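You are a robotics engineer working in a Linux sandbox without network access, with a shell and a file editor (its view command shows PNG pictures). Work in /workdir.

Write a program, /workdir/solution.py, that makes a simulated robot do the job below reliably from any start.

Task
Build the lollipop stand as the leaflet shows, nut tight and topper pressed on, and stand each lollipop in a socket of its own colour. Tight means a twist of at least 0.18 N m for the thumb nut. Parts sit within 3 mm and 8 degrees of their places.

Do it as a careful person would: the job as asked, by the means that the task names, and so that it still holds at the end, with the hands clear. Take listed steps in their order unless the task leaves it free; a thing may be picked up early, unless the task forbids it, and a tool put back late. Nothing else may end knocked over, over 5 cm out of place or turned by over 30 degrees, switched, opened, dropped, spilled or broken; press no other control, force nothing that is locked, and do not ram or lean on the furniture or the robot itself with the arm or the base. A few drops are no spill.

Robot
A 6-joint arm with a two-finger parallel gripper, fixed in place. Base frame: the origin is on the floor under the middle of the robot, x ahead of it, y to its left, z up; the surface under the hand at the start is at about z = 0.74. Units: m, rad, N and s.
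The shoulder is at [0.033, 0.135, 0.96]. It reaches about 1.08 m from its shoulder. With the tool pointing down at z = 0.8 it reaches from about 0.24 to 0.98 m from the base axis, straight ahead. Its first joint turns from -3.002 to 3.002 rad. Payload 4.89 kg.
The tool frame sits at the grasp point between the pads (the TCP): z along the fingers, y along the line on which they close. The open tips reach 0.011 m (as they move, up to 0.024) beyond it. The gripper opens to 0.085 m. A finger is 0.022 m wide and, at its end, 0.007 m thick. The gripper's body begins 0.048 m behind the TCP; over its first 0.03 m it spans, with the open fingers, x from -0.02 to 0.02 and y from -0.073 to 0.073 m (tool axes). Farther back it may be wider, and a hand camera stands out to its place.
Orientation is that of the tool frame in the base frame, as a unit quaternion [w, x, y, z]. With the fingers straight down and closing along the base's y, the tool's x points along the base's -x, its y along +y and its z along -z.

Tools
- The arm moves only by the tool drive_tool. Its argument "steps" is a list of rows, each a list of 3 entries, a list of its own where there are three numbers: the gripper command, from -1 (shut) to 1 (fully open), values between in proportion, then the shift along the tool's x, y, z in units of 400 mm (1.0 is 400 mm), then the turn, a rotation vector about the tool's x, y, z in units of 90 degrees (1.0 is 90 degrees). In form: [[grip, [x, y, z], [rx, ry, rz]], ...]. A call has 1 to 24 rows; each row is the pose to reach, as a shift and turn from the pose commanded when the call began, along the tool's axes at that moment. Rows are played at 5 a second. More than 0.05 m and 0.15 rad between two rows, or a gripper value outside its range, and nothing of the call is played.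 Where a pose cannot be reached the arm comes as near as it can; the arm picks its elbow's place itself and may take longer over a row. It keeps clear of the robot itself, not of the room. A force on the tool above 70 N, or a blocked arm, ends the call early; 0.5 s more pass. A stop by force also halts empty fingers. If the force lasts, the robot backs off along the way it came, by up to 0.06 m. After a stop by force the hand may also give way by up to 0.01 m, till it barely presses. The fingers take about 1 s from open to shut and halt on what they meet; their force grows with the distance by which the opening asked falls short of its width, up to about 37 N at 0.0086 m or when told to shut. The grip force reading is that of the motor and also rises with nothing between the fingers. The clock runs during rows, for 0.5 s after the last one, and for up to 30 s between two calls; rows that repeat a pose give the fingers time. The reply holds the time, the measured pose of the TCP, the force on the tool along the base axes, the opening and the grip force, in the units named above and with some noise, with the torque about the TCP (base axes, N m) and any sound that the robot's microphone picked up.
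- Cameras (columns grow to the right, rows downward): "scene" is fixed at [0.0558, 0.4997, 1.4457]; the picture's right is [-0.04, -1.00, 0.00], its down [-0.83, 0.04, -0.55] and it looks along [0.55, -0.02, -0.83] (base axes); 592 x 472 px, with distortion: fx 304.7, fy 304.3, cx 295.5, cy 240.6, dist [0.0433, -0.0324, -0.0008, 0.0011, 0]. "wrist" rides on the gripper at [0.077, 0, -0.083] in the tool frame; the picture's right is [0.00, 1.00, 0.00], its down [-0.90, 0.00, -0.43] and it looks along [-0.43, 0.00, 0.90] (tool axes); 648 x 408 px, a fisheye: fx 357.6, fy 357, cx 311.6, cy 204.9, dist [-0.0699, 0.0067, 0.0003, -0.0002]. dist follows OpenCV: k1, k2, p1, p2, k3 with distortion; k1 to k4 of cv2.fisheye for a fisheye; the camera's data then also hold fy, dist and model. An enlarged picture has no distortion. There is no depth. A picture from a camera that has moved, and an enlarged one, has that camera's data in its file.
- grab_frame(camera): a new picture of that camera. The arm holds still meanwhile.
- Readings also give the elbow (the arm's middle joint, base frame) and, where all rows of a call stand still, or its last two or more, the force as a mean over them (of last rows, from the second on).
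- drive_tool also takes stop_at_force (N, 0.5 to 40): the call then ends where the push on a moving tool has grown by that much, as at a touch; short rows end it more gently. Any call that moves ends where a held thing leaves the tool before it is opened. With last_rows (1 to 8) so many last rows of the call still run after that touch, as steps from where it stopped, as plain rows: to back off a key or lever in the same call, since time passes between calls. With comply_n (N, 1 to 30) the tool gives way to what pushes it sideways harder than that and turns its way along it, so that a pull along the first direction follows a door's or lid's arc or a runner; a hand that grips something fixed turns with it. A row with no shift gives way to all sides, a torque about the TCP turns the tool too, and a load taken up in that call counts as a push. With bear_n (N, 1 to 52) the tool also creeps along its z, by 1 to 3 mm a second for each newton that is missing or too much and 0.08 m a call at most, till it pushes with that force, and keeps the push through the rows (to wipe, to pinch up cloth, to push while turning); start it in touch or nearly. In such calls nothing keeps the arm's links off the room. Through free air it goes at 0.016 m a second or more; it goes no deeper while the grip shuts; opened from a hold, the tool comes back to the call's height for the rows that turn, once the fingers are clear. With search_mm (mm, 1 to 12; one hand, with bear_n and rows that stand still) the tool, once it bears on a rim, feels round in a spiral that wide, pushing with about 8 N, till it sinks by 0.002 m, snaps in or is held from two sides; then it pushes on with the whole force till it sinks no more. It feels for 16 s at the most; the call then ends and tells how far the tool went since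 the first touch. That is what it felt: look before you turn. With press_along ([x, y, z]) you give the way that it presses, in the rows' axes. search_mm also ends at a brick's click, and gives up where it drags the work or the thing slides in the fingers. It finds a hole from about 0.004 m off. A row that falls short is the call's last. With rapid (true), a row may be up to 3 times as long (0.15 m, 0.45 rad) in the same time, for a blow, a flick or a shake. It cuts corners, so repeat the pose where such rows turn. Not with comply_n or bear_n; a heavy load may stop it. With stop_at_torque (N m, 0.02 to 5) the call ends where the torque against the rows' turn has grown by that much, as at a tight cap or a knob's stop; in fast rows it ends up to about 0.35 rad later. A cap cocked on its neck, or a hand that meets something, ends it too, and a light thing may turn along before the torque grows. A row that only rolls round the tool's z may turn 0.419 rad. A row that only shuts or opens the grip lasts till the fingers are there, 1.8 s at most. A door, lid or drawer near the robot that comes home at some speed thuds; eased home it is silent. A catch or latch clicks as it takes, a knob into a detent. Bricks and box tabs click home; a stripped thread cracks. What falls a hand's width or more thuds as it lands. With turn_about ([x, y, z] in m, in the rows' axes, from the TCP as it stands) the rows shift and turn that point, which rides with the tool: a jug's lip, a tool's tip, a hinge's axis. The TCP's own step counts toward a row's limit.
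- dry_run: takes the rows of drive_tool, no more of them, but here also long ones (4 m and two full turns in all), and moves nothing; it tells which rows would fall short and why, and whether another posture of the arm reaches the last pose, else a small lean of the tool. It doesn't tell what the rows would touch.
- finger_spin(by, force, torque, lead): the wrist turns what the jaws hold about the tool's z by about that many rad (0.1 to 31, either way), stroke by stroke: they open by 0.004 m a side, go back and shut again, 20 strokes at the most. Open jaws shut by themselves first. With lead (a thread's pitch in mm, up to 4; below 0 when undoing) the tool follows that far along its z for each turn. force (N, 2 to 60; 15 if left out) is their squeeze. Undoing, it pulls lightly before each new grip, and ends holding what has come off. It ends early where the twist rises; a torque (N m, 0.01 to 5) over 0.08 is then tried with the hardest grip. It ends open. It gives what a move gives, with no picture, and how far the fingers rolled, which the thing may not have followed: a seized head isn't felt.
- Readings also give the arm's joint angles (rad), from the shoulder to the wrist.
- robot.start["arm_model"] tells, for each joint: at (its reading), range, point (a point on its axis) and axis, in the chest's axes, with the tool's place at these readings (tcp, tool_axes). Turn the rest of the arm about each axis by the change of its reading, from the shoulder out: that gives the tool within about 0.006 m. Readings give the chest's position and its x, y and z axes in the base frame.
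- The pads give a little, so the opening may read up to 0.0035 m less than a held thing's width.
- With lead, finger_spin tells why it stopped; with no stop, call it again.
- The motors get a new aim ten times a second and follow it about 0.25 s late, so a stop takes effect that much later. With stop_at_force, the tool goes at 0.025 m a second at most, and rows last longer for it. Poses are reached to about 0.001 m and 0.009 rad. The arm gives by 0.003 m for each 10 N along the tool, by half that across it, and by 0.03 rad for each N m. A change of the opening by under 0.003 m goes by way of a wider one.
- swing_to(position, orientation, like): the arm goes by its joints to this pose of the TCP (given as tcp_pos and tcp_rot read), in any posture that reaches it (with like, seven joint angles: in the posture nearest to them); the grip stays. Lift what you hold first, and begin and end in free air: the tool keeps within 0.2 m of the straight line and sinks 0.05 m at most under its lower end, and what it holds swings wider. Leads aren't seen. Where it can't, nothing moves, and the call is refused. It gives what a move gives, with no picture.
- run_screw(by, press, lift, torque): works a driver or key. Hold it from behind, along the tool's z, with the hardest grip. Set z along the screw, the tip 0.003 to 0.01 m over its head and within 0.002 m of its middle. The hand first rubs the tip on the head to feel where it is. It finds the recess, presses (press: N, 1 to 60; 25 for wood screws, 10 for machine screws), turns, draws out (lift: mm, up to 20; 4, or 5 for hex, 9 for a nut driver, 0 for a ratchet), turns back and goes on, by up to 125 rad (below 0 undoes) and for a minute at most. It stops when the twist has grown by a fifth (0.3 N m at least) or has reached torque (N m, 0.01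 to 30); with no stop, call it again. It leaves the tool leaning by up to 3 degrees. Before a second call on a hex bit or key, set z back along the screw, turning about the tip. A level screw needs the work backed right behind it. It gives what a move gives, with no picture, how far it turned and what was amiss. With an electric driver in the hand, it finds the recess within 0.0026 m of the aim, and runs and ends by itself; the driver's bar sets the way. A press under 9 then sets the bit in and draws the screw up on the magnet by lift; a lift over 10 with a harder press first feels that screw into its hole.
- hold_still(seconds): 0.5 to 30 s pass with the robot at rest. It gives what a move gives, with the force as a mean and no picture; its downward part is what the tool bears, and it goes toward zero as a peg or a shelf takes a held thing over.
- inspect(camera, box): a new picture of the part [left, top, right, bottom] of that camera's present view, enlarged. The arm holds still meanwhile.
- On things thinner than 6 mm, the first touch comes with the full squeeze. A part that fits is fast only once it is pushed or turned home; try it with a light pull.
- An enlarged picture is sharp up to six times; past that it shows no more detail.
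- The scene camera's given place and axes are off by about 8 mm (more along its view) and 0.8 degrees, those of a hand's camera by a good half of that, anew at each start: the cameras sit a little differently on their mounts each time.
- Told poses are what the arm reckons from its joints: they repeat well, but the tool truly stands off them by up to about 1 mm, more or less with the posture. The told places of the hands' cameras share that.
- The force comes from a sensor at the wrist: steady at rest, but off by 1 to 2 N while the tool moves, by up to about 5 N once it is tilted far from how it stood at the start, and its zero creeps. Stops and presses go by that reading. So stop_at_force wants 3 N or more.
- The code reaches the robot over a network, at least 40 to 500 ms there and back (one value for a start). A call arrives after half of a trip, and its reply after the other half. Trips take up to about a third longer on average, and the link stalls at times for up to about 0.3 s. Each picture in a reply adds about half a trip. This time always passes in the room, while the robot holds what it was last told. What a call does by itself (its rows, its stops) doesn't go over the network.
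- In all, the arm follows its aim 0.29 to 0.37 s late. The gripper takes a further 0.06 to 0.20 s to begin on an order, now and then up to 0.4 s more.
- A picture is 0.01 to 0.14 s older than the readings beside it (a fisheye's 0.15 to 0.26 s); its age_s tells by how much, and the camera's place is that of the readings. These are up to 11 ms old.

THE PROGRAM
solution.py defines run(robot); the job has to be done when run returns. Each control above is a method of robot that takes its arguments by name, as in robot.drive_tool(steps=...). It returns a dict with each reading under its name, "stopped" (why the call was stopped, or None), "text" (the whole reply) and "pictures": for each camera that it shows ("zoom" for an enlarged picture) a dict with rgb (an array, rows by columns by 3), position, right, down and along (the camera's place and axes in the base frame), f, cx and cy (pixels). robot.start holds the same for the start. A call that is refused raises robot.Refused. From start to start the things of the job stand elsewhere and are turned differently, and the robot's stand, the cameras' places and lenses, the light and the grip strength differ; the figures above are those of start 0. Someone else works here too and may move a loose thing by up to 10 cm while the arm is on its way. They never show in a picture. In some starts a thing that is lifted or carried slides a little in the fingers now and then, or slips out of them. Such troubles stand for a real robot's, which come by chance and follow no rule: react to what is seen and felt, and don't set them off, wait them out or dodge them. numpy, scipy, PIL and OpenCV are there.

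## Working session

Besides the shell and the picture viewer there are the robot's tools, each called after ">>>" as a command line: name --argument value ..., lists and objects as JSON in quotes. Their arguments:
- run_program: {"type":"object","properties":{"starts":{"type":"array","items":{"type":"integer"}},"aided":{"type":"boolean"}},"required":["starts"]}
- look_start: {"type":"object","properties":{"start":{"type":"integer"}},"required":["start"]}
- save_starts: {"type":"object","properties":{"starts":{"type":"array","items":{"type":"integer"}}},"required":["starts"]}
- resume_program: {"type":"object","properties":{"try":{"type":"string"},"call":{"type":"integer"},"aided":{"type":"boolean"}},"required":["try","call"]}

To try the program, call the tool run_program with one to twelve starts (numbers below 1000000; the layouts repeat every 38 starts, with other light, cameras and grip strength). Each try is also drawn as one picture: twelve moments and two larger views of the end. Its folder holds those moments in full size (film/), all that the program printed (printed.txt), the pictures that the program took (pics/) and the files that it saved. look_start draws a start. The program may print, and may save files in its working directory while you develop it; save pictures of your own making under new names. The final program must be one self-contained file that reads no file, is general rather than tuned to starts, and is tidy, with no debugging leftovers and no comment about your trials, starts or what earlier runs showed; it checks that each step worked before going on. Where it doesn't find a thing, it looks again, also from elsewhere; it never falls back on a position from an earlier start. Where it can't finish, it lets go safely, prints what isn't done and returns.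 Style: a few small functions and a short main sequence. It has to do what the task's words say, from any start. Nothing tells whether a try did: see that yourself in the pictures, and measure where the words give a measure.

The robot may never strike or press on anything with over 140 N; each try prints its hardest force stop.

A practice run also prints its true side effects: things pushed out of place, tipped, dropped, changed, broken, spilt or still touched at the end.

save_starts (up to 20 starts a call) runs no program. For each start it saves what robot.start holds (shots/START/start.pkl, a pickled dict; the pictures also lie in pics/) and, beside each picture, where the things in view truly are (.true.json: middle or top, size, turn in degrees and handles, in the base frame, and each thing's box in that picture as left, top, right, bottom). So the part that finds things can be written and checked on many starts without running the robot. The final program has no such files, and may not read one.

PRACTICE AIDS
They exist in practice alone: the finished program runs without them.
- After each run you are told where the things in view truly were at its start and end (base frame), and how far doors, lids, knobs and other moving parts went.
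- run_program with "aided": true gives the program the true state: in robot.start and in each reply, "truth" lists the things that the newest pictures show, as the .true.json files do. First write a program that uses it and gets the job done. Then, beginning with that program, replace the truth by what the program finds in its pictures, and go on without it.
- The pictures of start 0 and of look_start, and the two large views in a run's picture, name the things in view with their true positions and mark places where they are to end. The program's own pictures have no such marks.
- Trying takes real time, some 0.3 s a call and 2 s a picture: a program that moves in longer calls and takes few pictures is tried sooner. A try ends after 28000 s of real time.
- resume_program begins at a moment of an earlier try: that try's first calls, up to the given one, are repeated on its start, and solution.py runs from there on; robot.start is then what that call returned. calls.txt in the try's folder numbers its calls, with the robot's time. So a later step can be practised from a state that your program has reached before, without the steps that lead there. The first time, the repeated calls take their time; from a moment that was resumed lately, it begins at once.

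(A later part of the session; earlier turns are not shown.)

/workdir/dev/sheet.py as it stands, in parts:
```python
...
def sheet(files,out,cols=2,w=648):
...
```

```bash
cd /workdir; cat dev/devlib.py; echo ------; cat dev/t_det.py; echo ------; cat dev/t_cal2.py; echo ------; cat dev/t_tip2.py; echo -----; cat dev/probe_head.py
```

```text
import sys,pickle,glob,os
sys.path.insert(0,'/workdir/dev')
from sheet import sheet
def load_src(upto='99'):
    src=''.join(open(f).read() for f in sorted(glob.glob('/workdir/dev/src/*.py')) if os.path.basename(f)[:2]<=upto)
    open('/workdir/tmp/allsrc.py','w').write(src); return compile(src,'/workdir/tmp/allsrc.py','exec')
def cam_of(pic):
    import numpy as np
    from scipy.spatial.transform import Rotation
    T=np.eye(4); T[:3,:3]=Rotation.from_matrix(np.column_stack([pic['right'],pic['down'],pic['along']])).as_matrix(); T[:3,3]=pic['position']; return T
def truth_of(s):
    t=s['truth']; return t['things'] if isinstance(t,dict) else t
------
from devlib import *
import time
exec(load_src('30'))
np.set_printoptions(precision=2,suppress=True,linewidth=200)
cal=pickle.load(open('../tmp/cal006.pkl','rb'))
def mk(s,fix,bal,gap=0):
    v=View(s['pic'],cam_of(s['pic'])@fix,bal); T=frame(s['p'],s['R'])
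    return v.behind([apply(T,so.reshape(-1,3)) for so in finger_solids(gap)+BODY_SOLIDS])
def draw(v,things):
    im=np.clip(v.rgb*1.2,0,255).astype('u1')[:,:,::-1].copy()
    for t in things:
        for _,_,p,_ in outline(v,t.pose,t.kind.shape):
            for q in p: cv2.circle(im,tuple(q.round().astype(int)),1,(0,255,0) if t.score>.7 else (0,0,255),-1)
    return im
if __name__=='__main__':
  ims=[]
  for n in map(int,sys.argv[1:]):
    fix,P,bal=cal[n]; S=pickle.load(open(f'../runs/006_start{n}/shots.pkl','rb'))
    Sv=[s for s in S if s['tag']=='survey']; views=[mk(s,fix,bal) for s in Sv]
    t=time.time(); fx=find_fixtures(views); t1=time.time()-t
    foot=Thing(FOOT,P)
    hid=[v.behind([p.points for p in fx[2].pieces+foot.pieces[:1]]) for v in views]
    t=time.time(); allc=[th for v in hid for k in LOOSE for th in sightings(v,k)]; th=likeliest(allc); t2=time.time()-t
    truth={tuple(x['centre']):x for s in S if s['truth'] for x in truth_of(s)}.values()
    out=[]
    for x in th:
        pts=np.concatenate([p.points for p in x.kind.shape]); c=along(x.pose,pts[:,2].max()/2)
        m=[y for y in truth if y['name'].split()[-1]==x.kind.name.split()[-1]]
        e=min([np.linalg.norm(c-y['centre']) for y in m] or [9])
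        if x.score<.8 or .003<e<9 or .1<tilt_of(x.pose)<1: out.append(f"{x.kind.name} s{x.score:.2f} e{e*1e3:.0f} t{np.degrees(tilt_of(x.pose)):.0f}")
    miss=[k.name for k in LOOSE if sum(x.kind is k for x in th)<k.count]
    rej=[f'{x.kind.name} {x.score:.2f}' for x in allc if x.score>.6 and not any(y.kind is x.kind and overlap(x,y) for y in th)]
    print(n,f'{t1:.1f}s {t2:.1f}s',[round(f.score,2) for f in fx],'leaf-rack',np.degrees(bearing(fx[2].pose[:3,0])-bearing(fx[0].pose[:3,0])).round(),out,'MISS',miss,'rej',rej)
    ims+=[draw(v,list(fx)+th) for v in views]
  sheet(ims[:6],'../tmp/a.png',3,648)
------
from t_cmd import *
cal=pickle.load(open('../tmp/cal006.pkl','rb'))
def tip_px(S,bal):
    s=[s for s in S if s['tag']=='tips'][0]; v=View(s['pic'],np.eye(4),bal)
    g=(~v.masks['table']).astype('u1'); g=cv2.morphologyEx(g,cv2.MORPH_OPEN,np.ones((7,7)))
    k,l,st,_=cv2.connectedComponentsWithStats(g); m=l==l[640,324]
    top=np.where(m.any(1))[0][0]; cols=np.where(m[top+25])[0]; return v,np.array([cols.mean(),top])
for n,(fix,P,bal) in cal.items():
    S=pickle.load(open(f'/workdir/runs/006_start{n}/shots.pkl','rb')); F=[s for s in S if s['tag']=='foot']
    tv,px=tip_px(S,bal)
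    told=[cam_of(s['pic']) for s in F]; views=[View(s['pic'],t@fix,bal) for s,t in zip(F,told)]
    M=[match_edges(v,P,foot_shape(),0.001) for v in views]
    # per-view free fit
    free=np.array([place_of(fit(foot_shape(),P,[v],[.01,.01,.01,1e-6,1e-6,1e-6],0.002)[0])-place_of(P) for v in views])*1e3
    line=[n,'z-dev',free[:,2].mean().round(2),free[:,2].std().round(2)]
    for mode,w in (('cam',0),('read',0),('cam',30)):
        T=told if mode=='cam' else [frame(s['p'],s['R'])@M0 for s in F]
        sc=np.r_[[.005]*3,[.01]*3,.01,.01,.002]
        def res(x):
            f=twist(x[:6]*sc[:6]); tv.camera=M0@f
            for v,t in zip(views,T): v.camera=t@f
            return np.concatenate([misses(e,shifted(P,x[6:]*sc[6:]))[e.clear] for e in M]+[x,w*(tv.project(np.array([.01105,0,.0195]))-px)/3])
        r=least_squares(res,np.zeros(9)); e=res(r.x); x=r.x*sc
        line+=[mode,w,np.sqrt(np.mean(e[:-11]**2)).round(2)]
        if mode=='cam': line+=[np.degrees(x[3:6]),((P[2,3]+x[8]-.74)*1e3).round(1)]
    print(*line)
------
from t_det import *
ims=[]
for n in (0,1,2,3,9,15,19,29,31,33):
    fix,P,bal=cal[n]; S=pickle.load(open(f'../runs/006_start{n}/shots.pkl','rb')); st=pickle.load(open(f'../runs/006_start{n}/start.pkl','rb'))
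    vs=[mk(s,fix,bal) for s in S if s['tag']=='survey']
    t=np.mean([v.masks['table'] for v in vs],0)[490:560,285:355]; g=np.median([v.rgb for v in vs],0)[490:560,285:355]
    ims+=[cv2.resize(np.dstack([t*255]*3).astype('u1'),None,fx=3,fy=3,interpolation=0),cv2.resize(np.clip(g*1.3,0,255).astype('u1')[:,:,::-1],None,fx=3,fy=3,interpolation=0)]
    p=st['pictures']['wrist']; f=[x for x in truth_of(st) if x['name']=='stand foot'][0]
    print(n,(white_balance(p)/bal).round(2),np.round(st['tcp_pos'],2),f['centre'],(np.linalg.inv(frame(st['tcp_pos'],Rotation.from_quat(np.roll(st['tcp_rot'],-1)).as_matrix()))@cam_of(p))[:3,3]*1e3,p['f'],p['cx'],p['cy'])
sheet(ims,'../tmp/a.png',8,210)
-----
import numpy as np, cv2, pickle, time
from scipy.spatial.transform import Rotation
UP = np.array([0.0, 0.0, 1.0])
TABLE = 0.74
def unit(v):
    v = np.asarray(v, float)
    return v / np.linalg.norm(v, axis=-1, keepdims=True)
def turn(rotvec):
    return Rotation.from_rotvec(rotvec).as_matrix()
def rotvec_of(matrix):
    return Rotation.from_matrix(matrix).as_rotvec()
def heading(angle):
    return np.stack([np.cos(angle), np.sin(angle), 0 * angle], -1)
BASE = np.array([0.06, 0.0, 0.96])
UPPER_ARM, FOREARM, WRIST_SIDE, WRIST_LINK, HAND = 0.425, 0.392, 0.134, 0.100, 0.2418
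def solve_arm(p, R):
    z = R[..., 2]
    wrist = p - HAND * z - BASE
    span = np.maximum(np.hypot(wrist[..., 0], wrist[..., 1]), WRIST_SIDE)
    pan = np.arctan2(wrist[..., 1], wrist[..., 0]) - np.arcsin(WRIST_SIDE / span)
    out, side = heading(pan), heading(pan + np.pi / 2)
    link = unit(np.cross(z, side))
    end = wrist - WRIST_LINK * link
    r, h = (end * out).sum(-1), end[..., 2]
    reach = np.hypot(r, h)
    elbow = np.arccos(np.clip((reach ** 2 - UPPER_ARM ** 2 - FOREARM ** 2) / (2 * UPPER_ARM * FOREARM), -1, 1))
    lift = np.arctan2(r, h) - np.arctan2(FOREARM * np.sin(elbow), UPPER_ARM + FOREARM * np.cos(elbow))
    pitch = lift + elbow + np.arctan2(link[..., 2], (link * out).sum(-1))
    yaw = np.arccos((z * side).sum(-1))
    roll = np.arctan2((R[..., 1] * link).sum(-1), -(R[..., 0] * link).sum(-1))
    return np.stack([pan, lift, elbow, pitch, yaw, roll], -1), reach
def orient(p, z, roll):
    wrist = p - HAND * z - BASE
    pan = np.arctan2(wrist[..., 1], wrist[..., 0]) - np.arcsin(WRIST_SIDE / np.hypot(wrist[..., 0], wrist[..., 1]))
    link = unit(np.cross(z, heading(pan + np.pi / 2)))
    x = -np.cos(roll)[..., None] * link - np.sin(roll)[..., None] * np.cross(z, link)
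    return np.stack([x, np.cross(z, x), z], -1)
def rot_of(q): return Rotation.from_quat([q[1],q[2],q[3],q[0]]).as_matrix()
def down(az,tilt=0.0):
    x=heading(np.float64(az)); z=-UP
    return np.column_stack([x,np.cross(z,x),z])@turn([0,tilt,0])
CAM=np.array([0.077,0,-0.083]); LOOK=np.array([-0.4320,0,0.9019])
class Arm:
    def __init__(s,robot):
        s.robot=robot; s.take(robot.start); s.cp,s.cR=s.p,s.R; s.shots=[]; s.grip=min(1,s.last['width']/0.085*2-1); s.T={}
    def call(s,name,**kw):
        t=time.time(); r=getattr(s.robot,name)(**kw); s.T.setdefault(name,[]).append(time.time()-t); return r
    def take(s,r):
        s.last=r; s.p=np.array(r['tcp_pos']); s.R=rot_of(r['tcp_rot']); return r
    def play(s,poses,**kw):
        for i in range(0,len(poses),24):
            ch=poses[i:i+24]
            rows=[[float(s.grip),(s.cR.T@(p-s.cp)/0.4).tolist(),(rotvec_of(s.cR.T@R)/(np.pi/2)).tolist()] for p,R in ch]
            r=s.take(s.call('drive_tool',steps=rows,**kw))
            s.cp,s.cR=ch[-1]
            if r['stopped']:
                print('STOP',r['text'].replace('\n',' | ')); s.cp,s.cR=s.p,s.R; break
        return r
    def path(s,p0,R0,p1,R1,step=0.045):
        r0,r1=solve_arm(p0,R0)[0][5],solve_arm(p1,R1)[0][5]
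        for n in range(1,200):
            t=np.linspace(0,1,n+1); P=p0+t[:,None]*(p1-p0); Z=unit(R0[:,2]+t[:,None]*(R1[:,2]-R0[:,2]))
            Rs=orient(P,Z,r0+t*(r1-r0))
            if np.linalg.norm(p1-p0)/n<=step and np.linalg.norm(rotvec_of(Rs[:-1].transpose(0,2,1)@Rs[1:]),axis=1).max()<0.14: return list(zip(P[1:],Rs[1:]))
    def go(s,p,R=None,step=0.045,**kw):
        return s.play(s.path(s.cp,s.cR,np.array(p,float),s.cR if R is None else R,step),**kw)
    def over(s,p,R,h=1.08):
        p=np.array(p,float); a=np.r_[s.cp[:2],max(s.cp[2],h)]; b=np.r_[p[:2],max(p[2],h)]
        return s.play(s.path(s.cp,s.cR,a,s.cR)+s.path(a,s.cR,b,R)+s.path(b,R,p,R))
    def shot(s,box=None,tag='',cam='wrist'):
        r=s.call('grab_frame',camera=cam) if box is None else s.call('inspect',camera=cam,box=[int(b) for b in box])
        pic=list(r['pictures'].values())[0]
        s.shots.append(dict(pic=pic,p=s.p.copy(),R=s.R.copy(),tag=tag,truth=r.get('truth')))
        return pic
    def aim(s,P,az,dist,tilt=0.0):
        R=down(az,tilt); return np.array(P)-R@LOOK*dist-R@CAM,R
    def scene_zoom(s,P,size,tag=''):
        pic=s.robot.start['pictures']['scene']; d=np.array(P)-pic['position']; z=d@pic['along']
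        u=pic['f']*(d@pic['right'])/z+pic['cx']; v=pic['fy']*(d@pic['down'])/z+pic['cy']; h=size/z*pic['f']
        try: return s.shot([max(0,u-h),max(0,v-h),min(591,u+h),min(471,v+h)],tag,'scene')
        except s.robot.Refused as e: print('refused',e)
    def save(s):
        pickle.dump(s.shots,open('shots.pkl','wb')); print({k:(len(v),round(sum(v),1)) for k,v in s.T.items()},'clock',s.last['clock'])
def things(r):
    t=r['truth']; return t['things'] if isinstance(t,dict) else t
def box_at(a,P,half):
    pic=a.robot.start['pictures']['wrist']
    R0=rot_of(a.robot.start['tcp_rot']); A=R0.T@np.column_stack([pic['right'],pic['down'],pic['along']])
    d=A.T@(a.R.T@(np.array(P)-a.p)-CAM); r=np.hypot(d[0],d[1]); th=np.arctan2(r,d[2]); k=pic['dist']
    td=th*(1+k[0]*th**2+k[1]*th**4); u=pic['cx']+pic['f']*td*d[0]/r; v=pic['cy']+pic['f']*td*d[1]/r
    h=half/np.linalg.norm(d)*pic['f']; hv=max(4,min(h,v,407-v))
    return [max(0,u-h),v-hv,min(647,u+h),v+hv]
def look(a,P,half,tag):
    return a.shot(box_at(a,P,half),tag)
def brief(r): return ' '.join(l for l in r['text'].split('\n') if not l.startswith(('chest','elbow','joint','tcp_rot')))
```

```bash
cd /workdir; cat dev/t_cal.py; echo ------; cat dev/t_tips.py; echo -----; cat dev/t_cmd.py; echo; cat dev/sheet.py; cat dev/p2.py | head -120
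```

```text
from devlib import *
exec(load_src('20'))
np.set_printoptions(precision=2,suppress=True,linewidth=200)
Piece=namedtuple('Piece','colour points')
def lathe(colour,*rings,at=(0,0),n=48):
    a=heading(np.arange(n)*2*np.pi/n); return Piece(colour,np.concatenate([r*a+[*at,h] for r,h in rings]))
def box(colour,lo,hi):
    return Piece(colour,np.array([[x,y,z] for x in(lo[0],hi[0]) for y in (lo[1],hi[1]) for z in (lo[2],hi[2])],float))
def balance_of(pic):
    rgb=cv2.blur(pic['rgb'].astype(np.float32),(3,3)); c=rgb/(rgb.sum(2,keepdims=True)+1)
    t=np.median(rgb[(c[...,2]-c[...,0]>0.06)&(rgb.sum(2)>100)],0); return TABLE_RGB/t
def foot_shape(r=0.07,z0=0.002,z1=0.0085,fil=0.0015):
    return [lathe('pink',(r,z0),(r,z1),(r-fil*.3,z1+fil*.7),(r-fil,z1+fil),n=96),box(None,(-.008,-.005,.01),(.008,.005,.16)),lathe(None,(.0035,.16),(.0035,.195))]
def calibrate(views,told,pose,shape,zs=0.002,fix0=None):
    st=np.zeros(9); sc=np.r_[[.005]*3,[.01]*3,.01,.01,zs]
    for reach in (0.008,0.003,0.001,0.0005):
        for v,t in zip(views,told): v.camera=t@twist(st[:6]*sc[:6])
        P=shifted(pose,st[6:]*sc[6:])
        M=[match_edges(v,fit(shape,P,[v],[.01,.01,.005,1e-6,1e-6,1e-6],0.01)[0] if reach>.005 else P,shape,min(reach,.003)) for v in views]
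        def res(x):
            for v,t in zip(views,told): v.camera=t@twist(x[:6]*sc[:6])
            return np.concatenate([misses(e,shifted(pose,x[6:]*sc[6:]))[e.clear] for e in M]+[x])
        r=least_squares(res,st,loss='soft_l1',f_scale=.7); st=r.x
    e=res(st)
    return twist(st[:6]*sc[:6]),shifted(pose,st[6:]*sc[6:]),st*sc,np.sqrt(np.mean(np.minimum(e**2,4))),[float(np.round(np.median(abs(misses(m,shifted(pose,st[6:]*sc[6:])))),2)) for m in M]
if __name__=='__main__':
  out={}
  for n in (0,1,2,3,9,15,19,29,31,33):
    S=pickle.load(open(f'/workdir/runs/006_start{n}/shots.pkl','rb'))
    bal=balance_of(S[2]['pic']); F=[s for s in S if s['tag']=='foot']
    f=[x for x in truth_of(F[0]) if x['name']=='stand foot'][0]
    pose=frame([*f['centre'][:2],TABLE],turn([0,0,np.radians(f['yaw'])]))
    told=[cam_of(s['pic']) for s in F]; views=[View(s['pic'],t,bal) for s,t in zip(F,told)]
    fix,P,x,rms,med=calibrate(views,told,pose,foot_shape())
    # the closed tips in the tool frame
    s=[s for s in S if s['tag']=='tips'][0]; g=s['pic']['rgb'].astype('f').mean(2)
    print(n,x[:3]*1e3,np.degrees(x[3:6]),'foot',x[6:]*1e3,'rms %.2f'%rms,med)
    out[n]=(fix,P,bal)
  pickle.dump(out,open('/workdir/tmp/cal006.pkl','wb'))
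------
from t_cal import *
np.set_printoptions(precision=2,suppress=True,linewidth=200)
cal=pickle.load(open('../tmp/cal006.pkl','rb'))
def mount_of(S):
    Ms=[np.linalg.inv(frame(s['p'],s['R']))@cam_of(s['pic']) for s in S if s['tag']!='leaflet']
    Ms=np.array([np.r_[M[:3,3],rotvec_of(M[:3,:3])] for M in Ms]); return Ms
def tips(S,MOUNT,fix,bal):
    s=[s for s in S if s['tag']=='tips'][0]; v=View(s['pic'],MOUNT@fix,bal)
    g=(~v.masks['table']).astype('u1'); g=cv2.morphologyEx(g,cv2.MORPH_OPEN,np.ones((7,7)))
    k,l,st,_=cv2.connectedComponentsWithStats(g); m=l==l[640,324]
    top=np.where(m.any(1))[0][0]; cols=np.where(m[top+25])[0]; 
    def onz(u,vv):
        d=v.camera[:3,:3]@np.r_[(np.array([u,vv])-v.middle)/v.f,1]; e=place_of(v.camera); return (e+d*(0.0195-e[2])/d[2])*1e3
    return onz(cols.mean(),top)[:2]
if __name__=='__main__':
  for n,(fix,P,bal) in cal.items():
    S=pickle.load(open(f'/workdir/runs/006_start{n}/shots.pkl','rb')); Ms=mount_of(S); MOUNT=twist(Ms.mean(0))
    print(n,Ms.mean(0)*1e3,Ms.std(0)*1e3,'mid',tips(S,MOUNT,fix,bal))
-----
from t_cal import *
np.set_printoptions(precision=2,suppress=True,linewidth=200)
def down(az,tilt=0.0):
    x=heading(np.float64(az)); z=-UP
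    return np.column_stack([x,np.cross(z,x),z])@turn([0,tilt,0])
def cmds(n):
    st=pickle.load(open(f'/workdir/runs/006_start{n}/start.pkl','rb'))
    c=np.array([x for x in truth_of(st) if x['name']=='stand foot'][0]['centre']); az=np.arctan2(c[1],c[0]-0.06); C=[]
    for d in (-0.42,0.12,0.12,0.66,0.66):
        p=np.array([.06,0,0])+0.72*heading(az+d); p[2]=1.19; C.append(frame(p,down(az+d+np.pi,0.15)))
    for roll,tilt,off,z in [(-2.4,0,0.077,1.0),(-1.2,0,0.0,0.98),(0,0,0.077,0.98),(0,-0.45,-0.04,0.98),(1.2,0.3,0.1,1.0),(2.4,0,0.03,1.08),(2.4,0,0.077,0.98),(2.4,0,0.077,0.98)]:
        C.append(frame(np.r_[c[:2],z]-off*heading(az+np.pi+roll),down(az+np.pi+roll,tilt)))
    return C
M0=twist(np.array([76.9,0,-83.3,-348.9,-348.9,1543.0])/1e3)
if __name__=='__main__':
  for n in (0,2):
    S=pickle.load(open(f'/workdir/runs/006_start{n}/shots.pkl','rb'))
    for s,C in zip(S,cmds(n)):
        T=cam_of(s['pic'])@np.linalg.inv(M0)
        print(n,s['tag'],'cam-cmd',(place_of(T)-place_of(C))*1e3,rotvec_of(T[:3,:3]@C[:3,:3].T)*1e3,'read-cmd',(s['p']-place_of(C))*1e3,rotvec_of(s['R']@C[:3,:3].T)*1e3)

import sys,cv2,numpy as np
def sheet(files,out,cols=2,w=648):
    ims=[]
    for f in files:
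        im=cv2.imread(f) if isinstance(f,str) else f
        im=cv2.resize(im,(w,int(im.shape[0]*w/im.shape[1])),interpolation=cv2.INTER_AREA)
        if isinstance(f,str): cv2.putText(im,f.split('/')[-1][:-4],(5,16),0,0.5,(0,0,255),1)
        ims.append(im)
    h=max(i.shape[0] for i in ims)
    ims=[np.pad(i,((0,h-i.shape[0]),(0,0),(0,0))) for i in ims]
    while len(ims)%cols: ims.append(ims[0]*0)
    cv2.imwrite(out,np.vstack([np.hstack(ims[i:i+cols]) for i in range(0,len(ims),cols)]))
if __name__=='__main__':
    sheet(sys.argv[4:],sys.argv[1],int(sys.argv[2]),int(sys.argv[3]))
def orient(p, z, roll):
    wrist = p - HAND * z - BASE
    pan = np.arctan2(wrist[..., 1], wrist[..., 0]) - np.arcsin(WRIST_SIDE / np.hypot(wrist[..., 0], wrist[..., 1]))
    link = unit(np.cross(z, heading(pan + np.pi / 2)))
    x = -np.cos(roll)[..., None] * link - np.sin(roll)[..., None] * np.cross(z, link)
    return np.stack([x, np.cross(z, x), z], -1)
def rot_of(q): return Rotation.from_quat([q[1],q[2],q[3],q[0]]).as_matrix()
def down(az,tilt=0.0):
    x=heading(np.float64(az)); z=-UP
    return np.column_stack([x,np.cross(z,x),z])@turn([0,tilt,0])
CAM=np.array([0.077,0,-0.083]); LOOK=np.array([-0.4320,0,0.9019])
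class Arm:
    def __init__(s,robot):
        s.robot=robot; s.take(robot.start); s.cp,s.cR=s.p,s.R; s.shots=[]; s.grip=min(1,s.last['width']/0.085*2-1); s.T={}
    def call(s,name,**kw):
        t=time.time(); r=getattr(s.robot,name)(**kw); s.T.setdefault(name,[]).append(time.time()-t); return r
    def take(s,r):
        s.last=r; s.p=np.array(r['tcp_pos']); s.R=rot_of(r['tcp_rot']); return r
    def play(s,poses,**kw):
        for i in range(0,len(poses),24):
            ch=poses[i:i+24]
            rows=[[float(s.grip),(s.cR.T@(p-s.cp)/0.4).tolist(),(rotvec_of(s.cR.T@R)/(np.pi/2)).tolist()] for p,R in ch]
            r=s.take(s.call('drive_tool',steps=rows,**kw))
            s.cp,s.cR=ch[-1]
            if r['stopped']:
                print('STOP',r['text'].replace('\n',' | ')); s.cp,s.cR=s.p,s.R; break
        return r
    def path(s,p0,R0,p1,R1,step=0.045):
        r0,r1=solve_arm(p0,R0)[0][5],solve_arm(p1,R1)[0][5]
        for n in range(1,200):
            t=np.linspace(0,1,n+1); P=p0+t[:,None]*(p1-p0); Z=unit(R0[:,2]+t[:,None]*(R1[:,2]-R0[:,2]))
            Rs=orient(P,Z,r0+t*(r1-r0))
            if np.linalg.norm(p1-p0)/n<=step and np.linalg.norm(rotvec_of(Rs[:-1].transpose(0,2,1)@Rs[1:]),axis=1).max()<0.14: return list(zip(P[1:],Rs[1:]))
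    def go(s,p,R=None,step=0.045,**kw):
        return s.play(s.path(s.cp,s.cR,np.array(p,float),s.cR if R is None else R,step),**kw)
    def over(s,p,R,h=1.08):
        p=np.array(p,float); a=np.r_[s.cp[:2],max(s.cp[2],h)]; b=np.r_[p[:2],max(p[2],h)]
        return s.play(s.path(s.cp,s.cR,a,s.cR)+s.path(a,s.cR,b,R)+s.path(b,R,p,R))
    def shot(s,box=None,tag='',cam='wrist'):
        r=s.call('grab_frame',camera=cam) if box is None else s.call('inspect',camera=cam,box=[int(b) for b in box])
        pic=list(r['pictures'].values())[0]
        s.shots.append(dict(pic=pic,p=s.p.copy(),R=s.R.copy(),tag=tag,truth=r.get('truth')))
        return pic
    def aim(s,P,az,dist,tilt=0.0):
        R=down(az,tilt); return np.array(P)-R@LOOK*dist-R@CAM,R
    def scene_zoom(s,P,size,tag=''):
        pic=s.robot.start['pictures']['scene']; d=np.array(P)-pic['position']; z=d@pic['along']
        u=pic['f']*(d@pic['right'])/z+pic['cx']; v=pic['fy']*(d@pic['down'])/z+pic['cy']; h=size/z*pic['f']
        try: return s.shot([max(0,u-h),max(0,v-h),min(591,u+h),min(471,v+h)],tag,'scene')
        except s.robot.Refused as e: print('refused',e)
    def save(s):
        pickle.dump(s.shots,open('shots.pkl','wb')); print({k:(len(v),round(sum(v),1)) for k,v in s.T.items()},'clock',s.last['clock'])
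def things(r):
    t=r['truth']; return t['things'] if isinstance(t,dict) else t
def box_at(a,P,half):
    pic=a.robot.start['pictures']['wrist']
    R0=rot_of(a.robot.start['tcp_rot']); A=R0.T@np.column_stack([pic['right'],pic['down'],pic['along']])
    d=A.T@(a.R.T@(np.array(P)-a.p)-CAM); r=np.hypot(d[0],d[1]); th=np.arctan2(r,d[2]); k=pic['dist']
    td=th*(1+k[0]*th**2+k[1]*th**4); u=pic['cx']+pic['f']*td*d[0]/r; v=pic['cy']+pic['f']*td*d[1]/r
    h=half/np.linalg.norm(d)*pic['f']; hv=max(4,min(h,v,407-v))
    return [max(0,u-h),v-hv,min(647,u+h),v+hv]
def look(a,P,half,tag):
    return a.shot(box_at(a,P,half),tag)
```

View /workdir/start0/pics/000_scene.png

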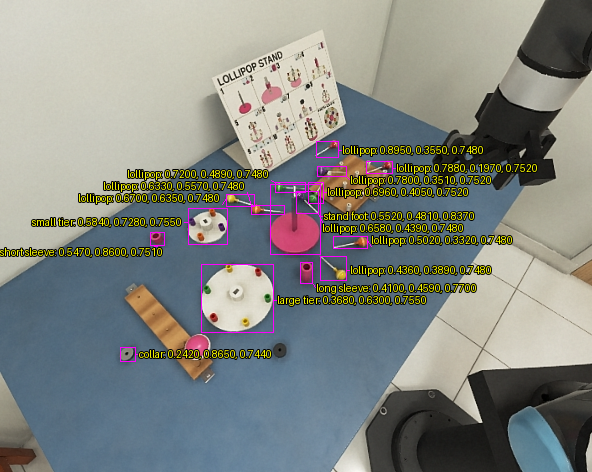

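```bash
cd /workdir/dev; python3 -c "
from devlib import *
import numpy as np,cv2
for r in ('007_start0','010_start0'):
    S=pickle.load(open(f'../runs/{r}/shots.pkl','rb')); print(r,[(i,s['tag'],round(s['pic']['f'])) for i,s in enumerate(S)])
"; ls ../shots/0 ../shots/0/pics; python3 -c "
import json;d=json.load(open('/workdir/shots/0/pics/000_scene.true.json'));t=d['things'] if isinstance(d,dict) else d;print(t[:3])"
```

```text
007_start0 [(0, 'hand', 963), (1, 'hand', 963), (2, 'hand', 963), (3, 'short hover', 1022), (4, 'short above', 882), (5, 'short done', 1546), (6, 'large hover', 1032), (7, 'large above', 293), (8, 'large done', 1546), (9, 'long hover', 1019), (10, 'long above', 767), (11, 'long done', 1546), (12, 'small hover', 1247), (13, 'small above', 600), (14, 'small done', 1546), (15, 'collar hover', 1318), (16, 'collar above', 1626), (17, 'collar done', 1546), (18, 'nut hover', 1288), (19, 'nut above', 1601), (20, 'nut on', 4162), (21, 'nut spun', 4162), (22, 'nut spun', 4162)]
010_start0 [(0, 'topper above', 1221), (1, 'topper on', 2749), (2, 'lolly hover', 913), (3, 'over rack', 834), (4, 'in rack', 834), (5, 'regrip', 834), (6, 'over tier', 834), (7, 'in tier', 2312), (8, 'in tier', 834)]
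../shots/0:
pics
start.pkl

../shots/0/pics:
000_scene.json
000_scene.png
000_scene.true.json
000_wrist.json
000_wrist.png
000_wrist.true.json
[{'name': 'stand foot', 'centre': [0.552, 0.481, 0.837], 'size': [0.14, 0.14, 0.194], 'yaw': -45.0, 'tilt': 0, 'foot_top_z': [0.74, 0.934], 'box': [270, 184, 320, 254]}, {'name': 'large tier', 'centre': [0.368, 0.63, 0.755], 'size': [0.176, 0.176, 0.03], 'yaw': -41.0, 'tilt': 0, 'foot_top_z': [0.74, 0.77], 'box': [201, 264, 273, 332]}, {'name': 'small tier', 'centre': [0.584, 0.728, 0.755], 'size': [0.11, 0.11, 0.03], 'yaw': -150.0, 'tilt': 0, 'foot_top_z': [0.74, 0.77], 'box': [188, 208, 227, 244]}]
```

```bash
cd /workdir/dev; python3 -c "
from devlib import *
import numpy as np,cv2
A=pickle.load(open('../runs/007_start0/shots.pkl','rb')); B=pickle.load(open('../runs/010_start0/shots.pkl','rb'))
sheet([np.ascontiguousarray(s['pic']['rgb'][:,:,::-1]) for s in (A[12],A[19],A[7],B[2],B[3],B[7])],'../tmp/a.png',3,560)"
```

```text
(no output)
```

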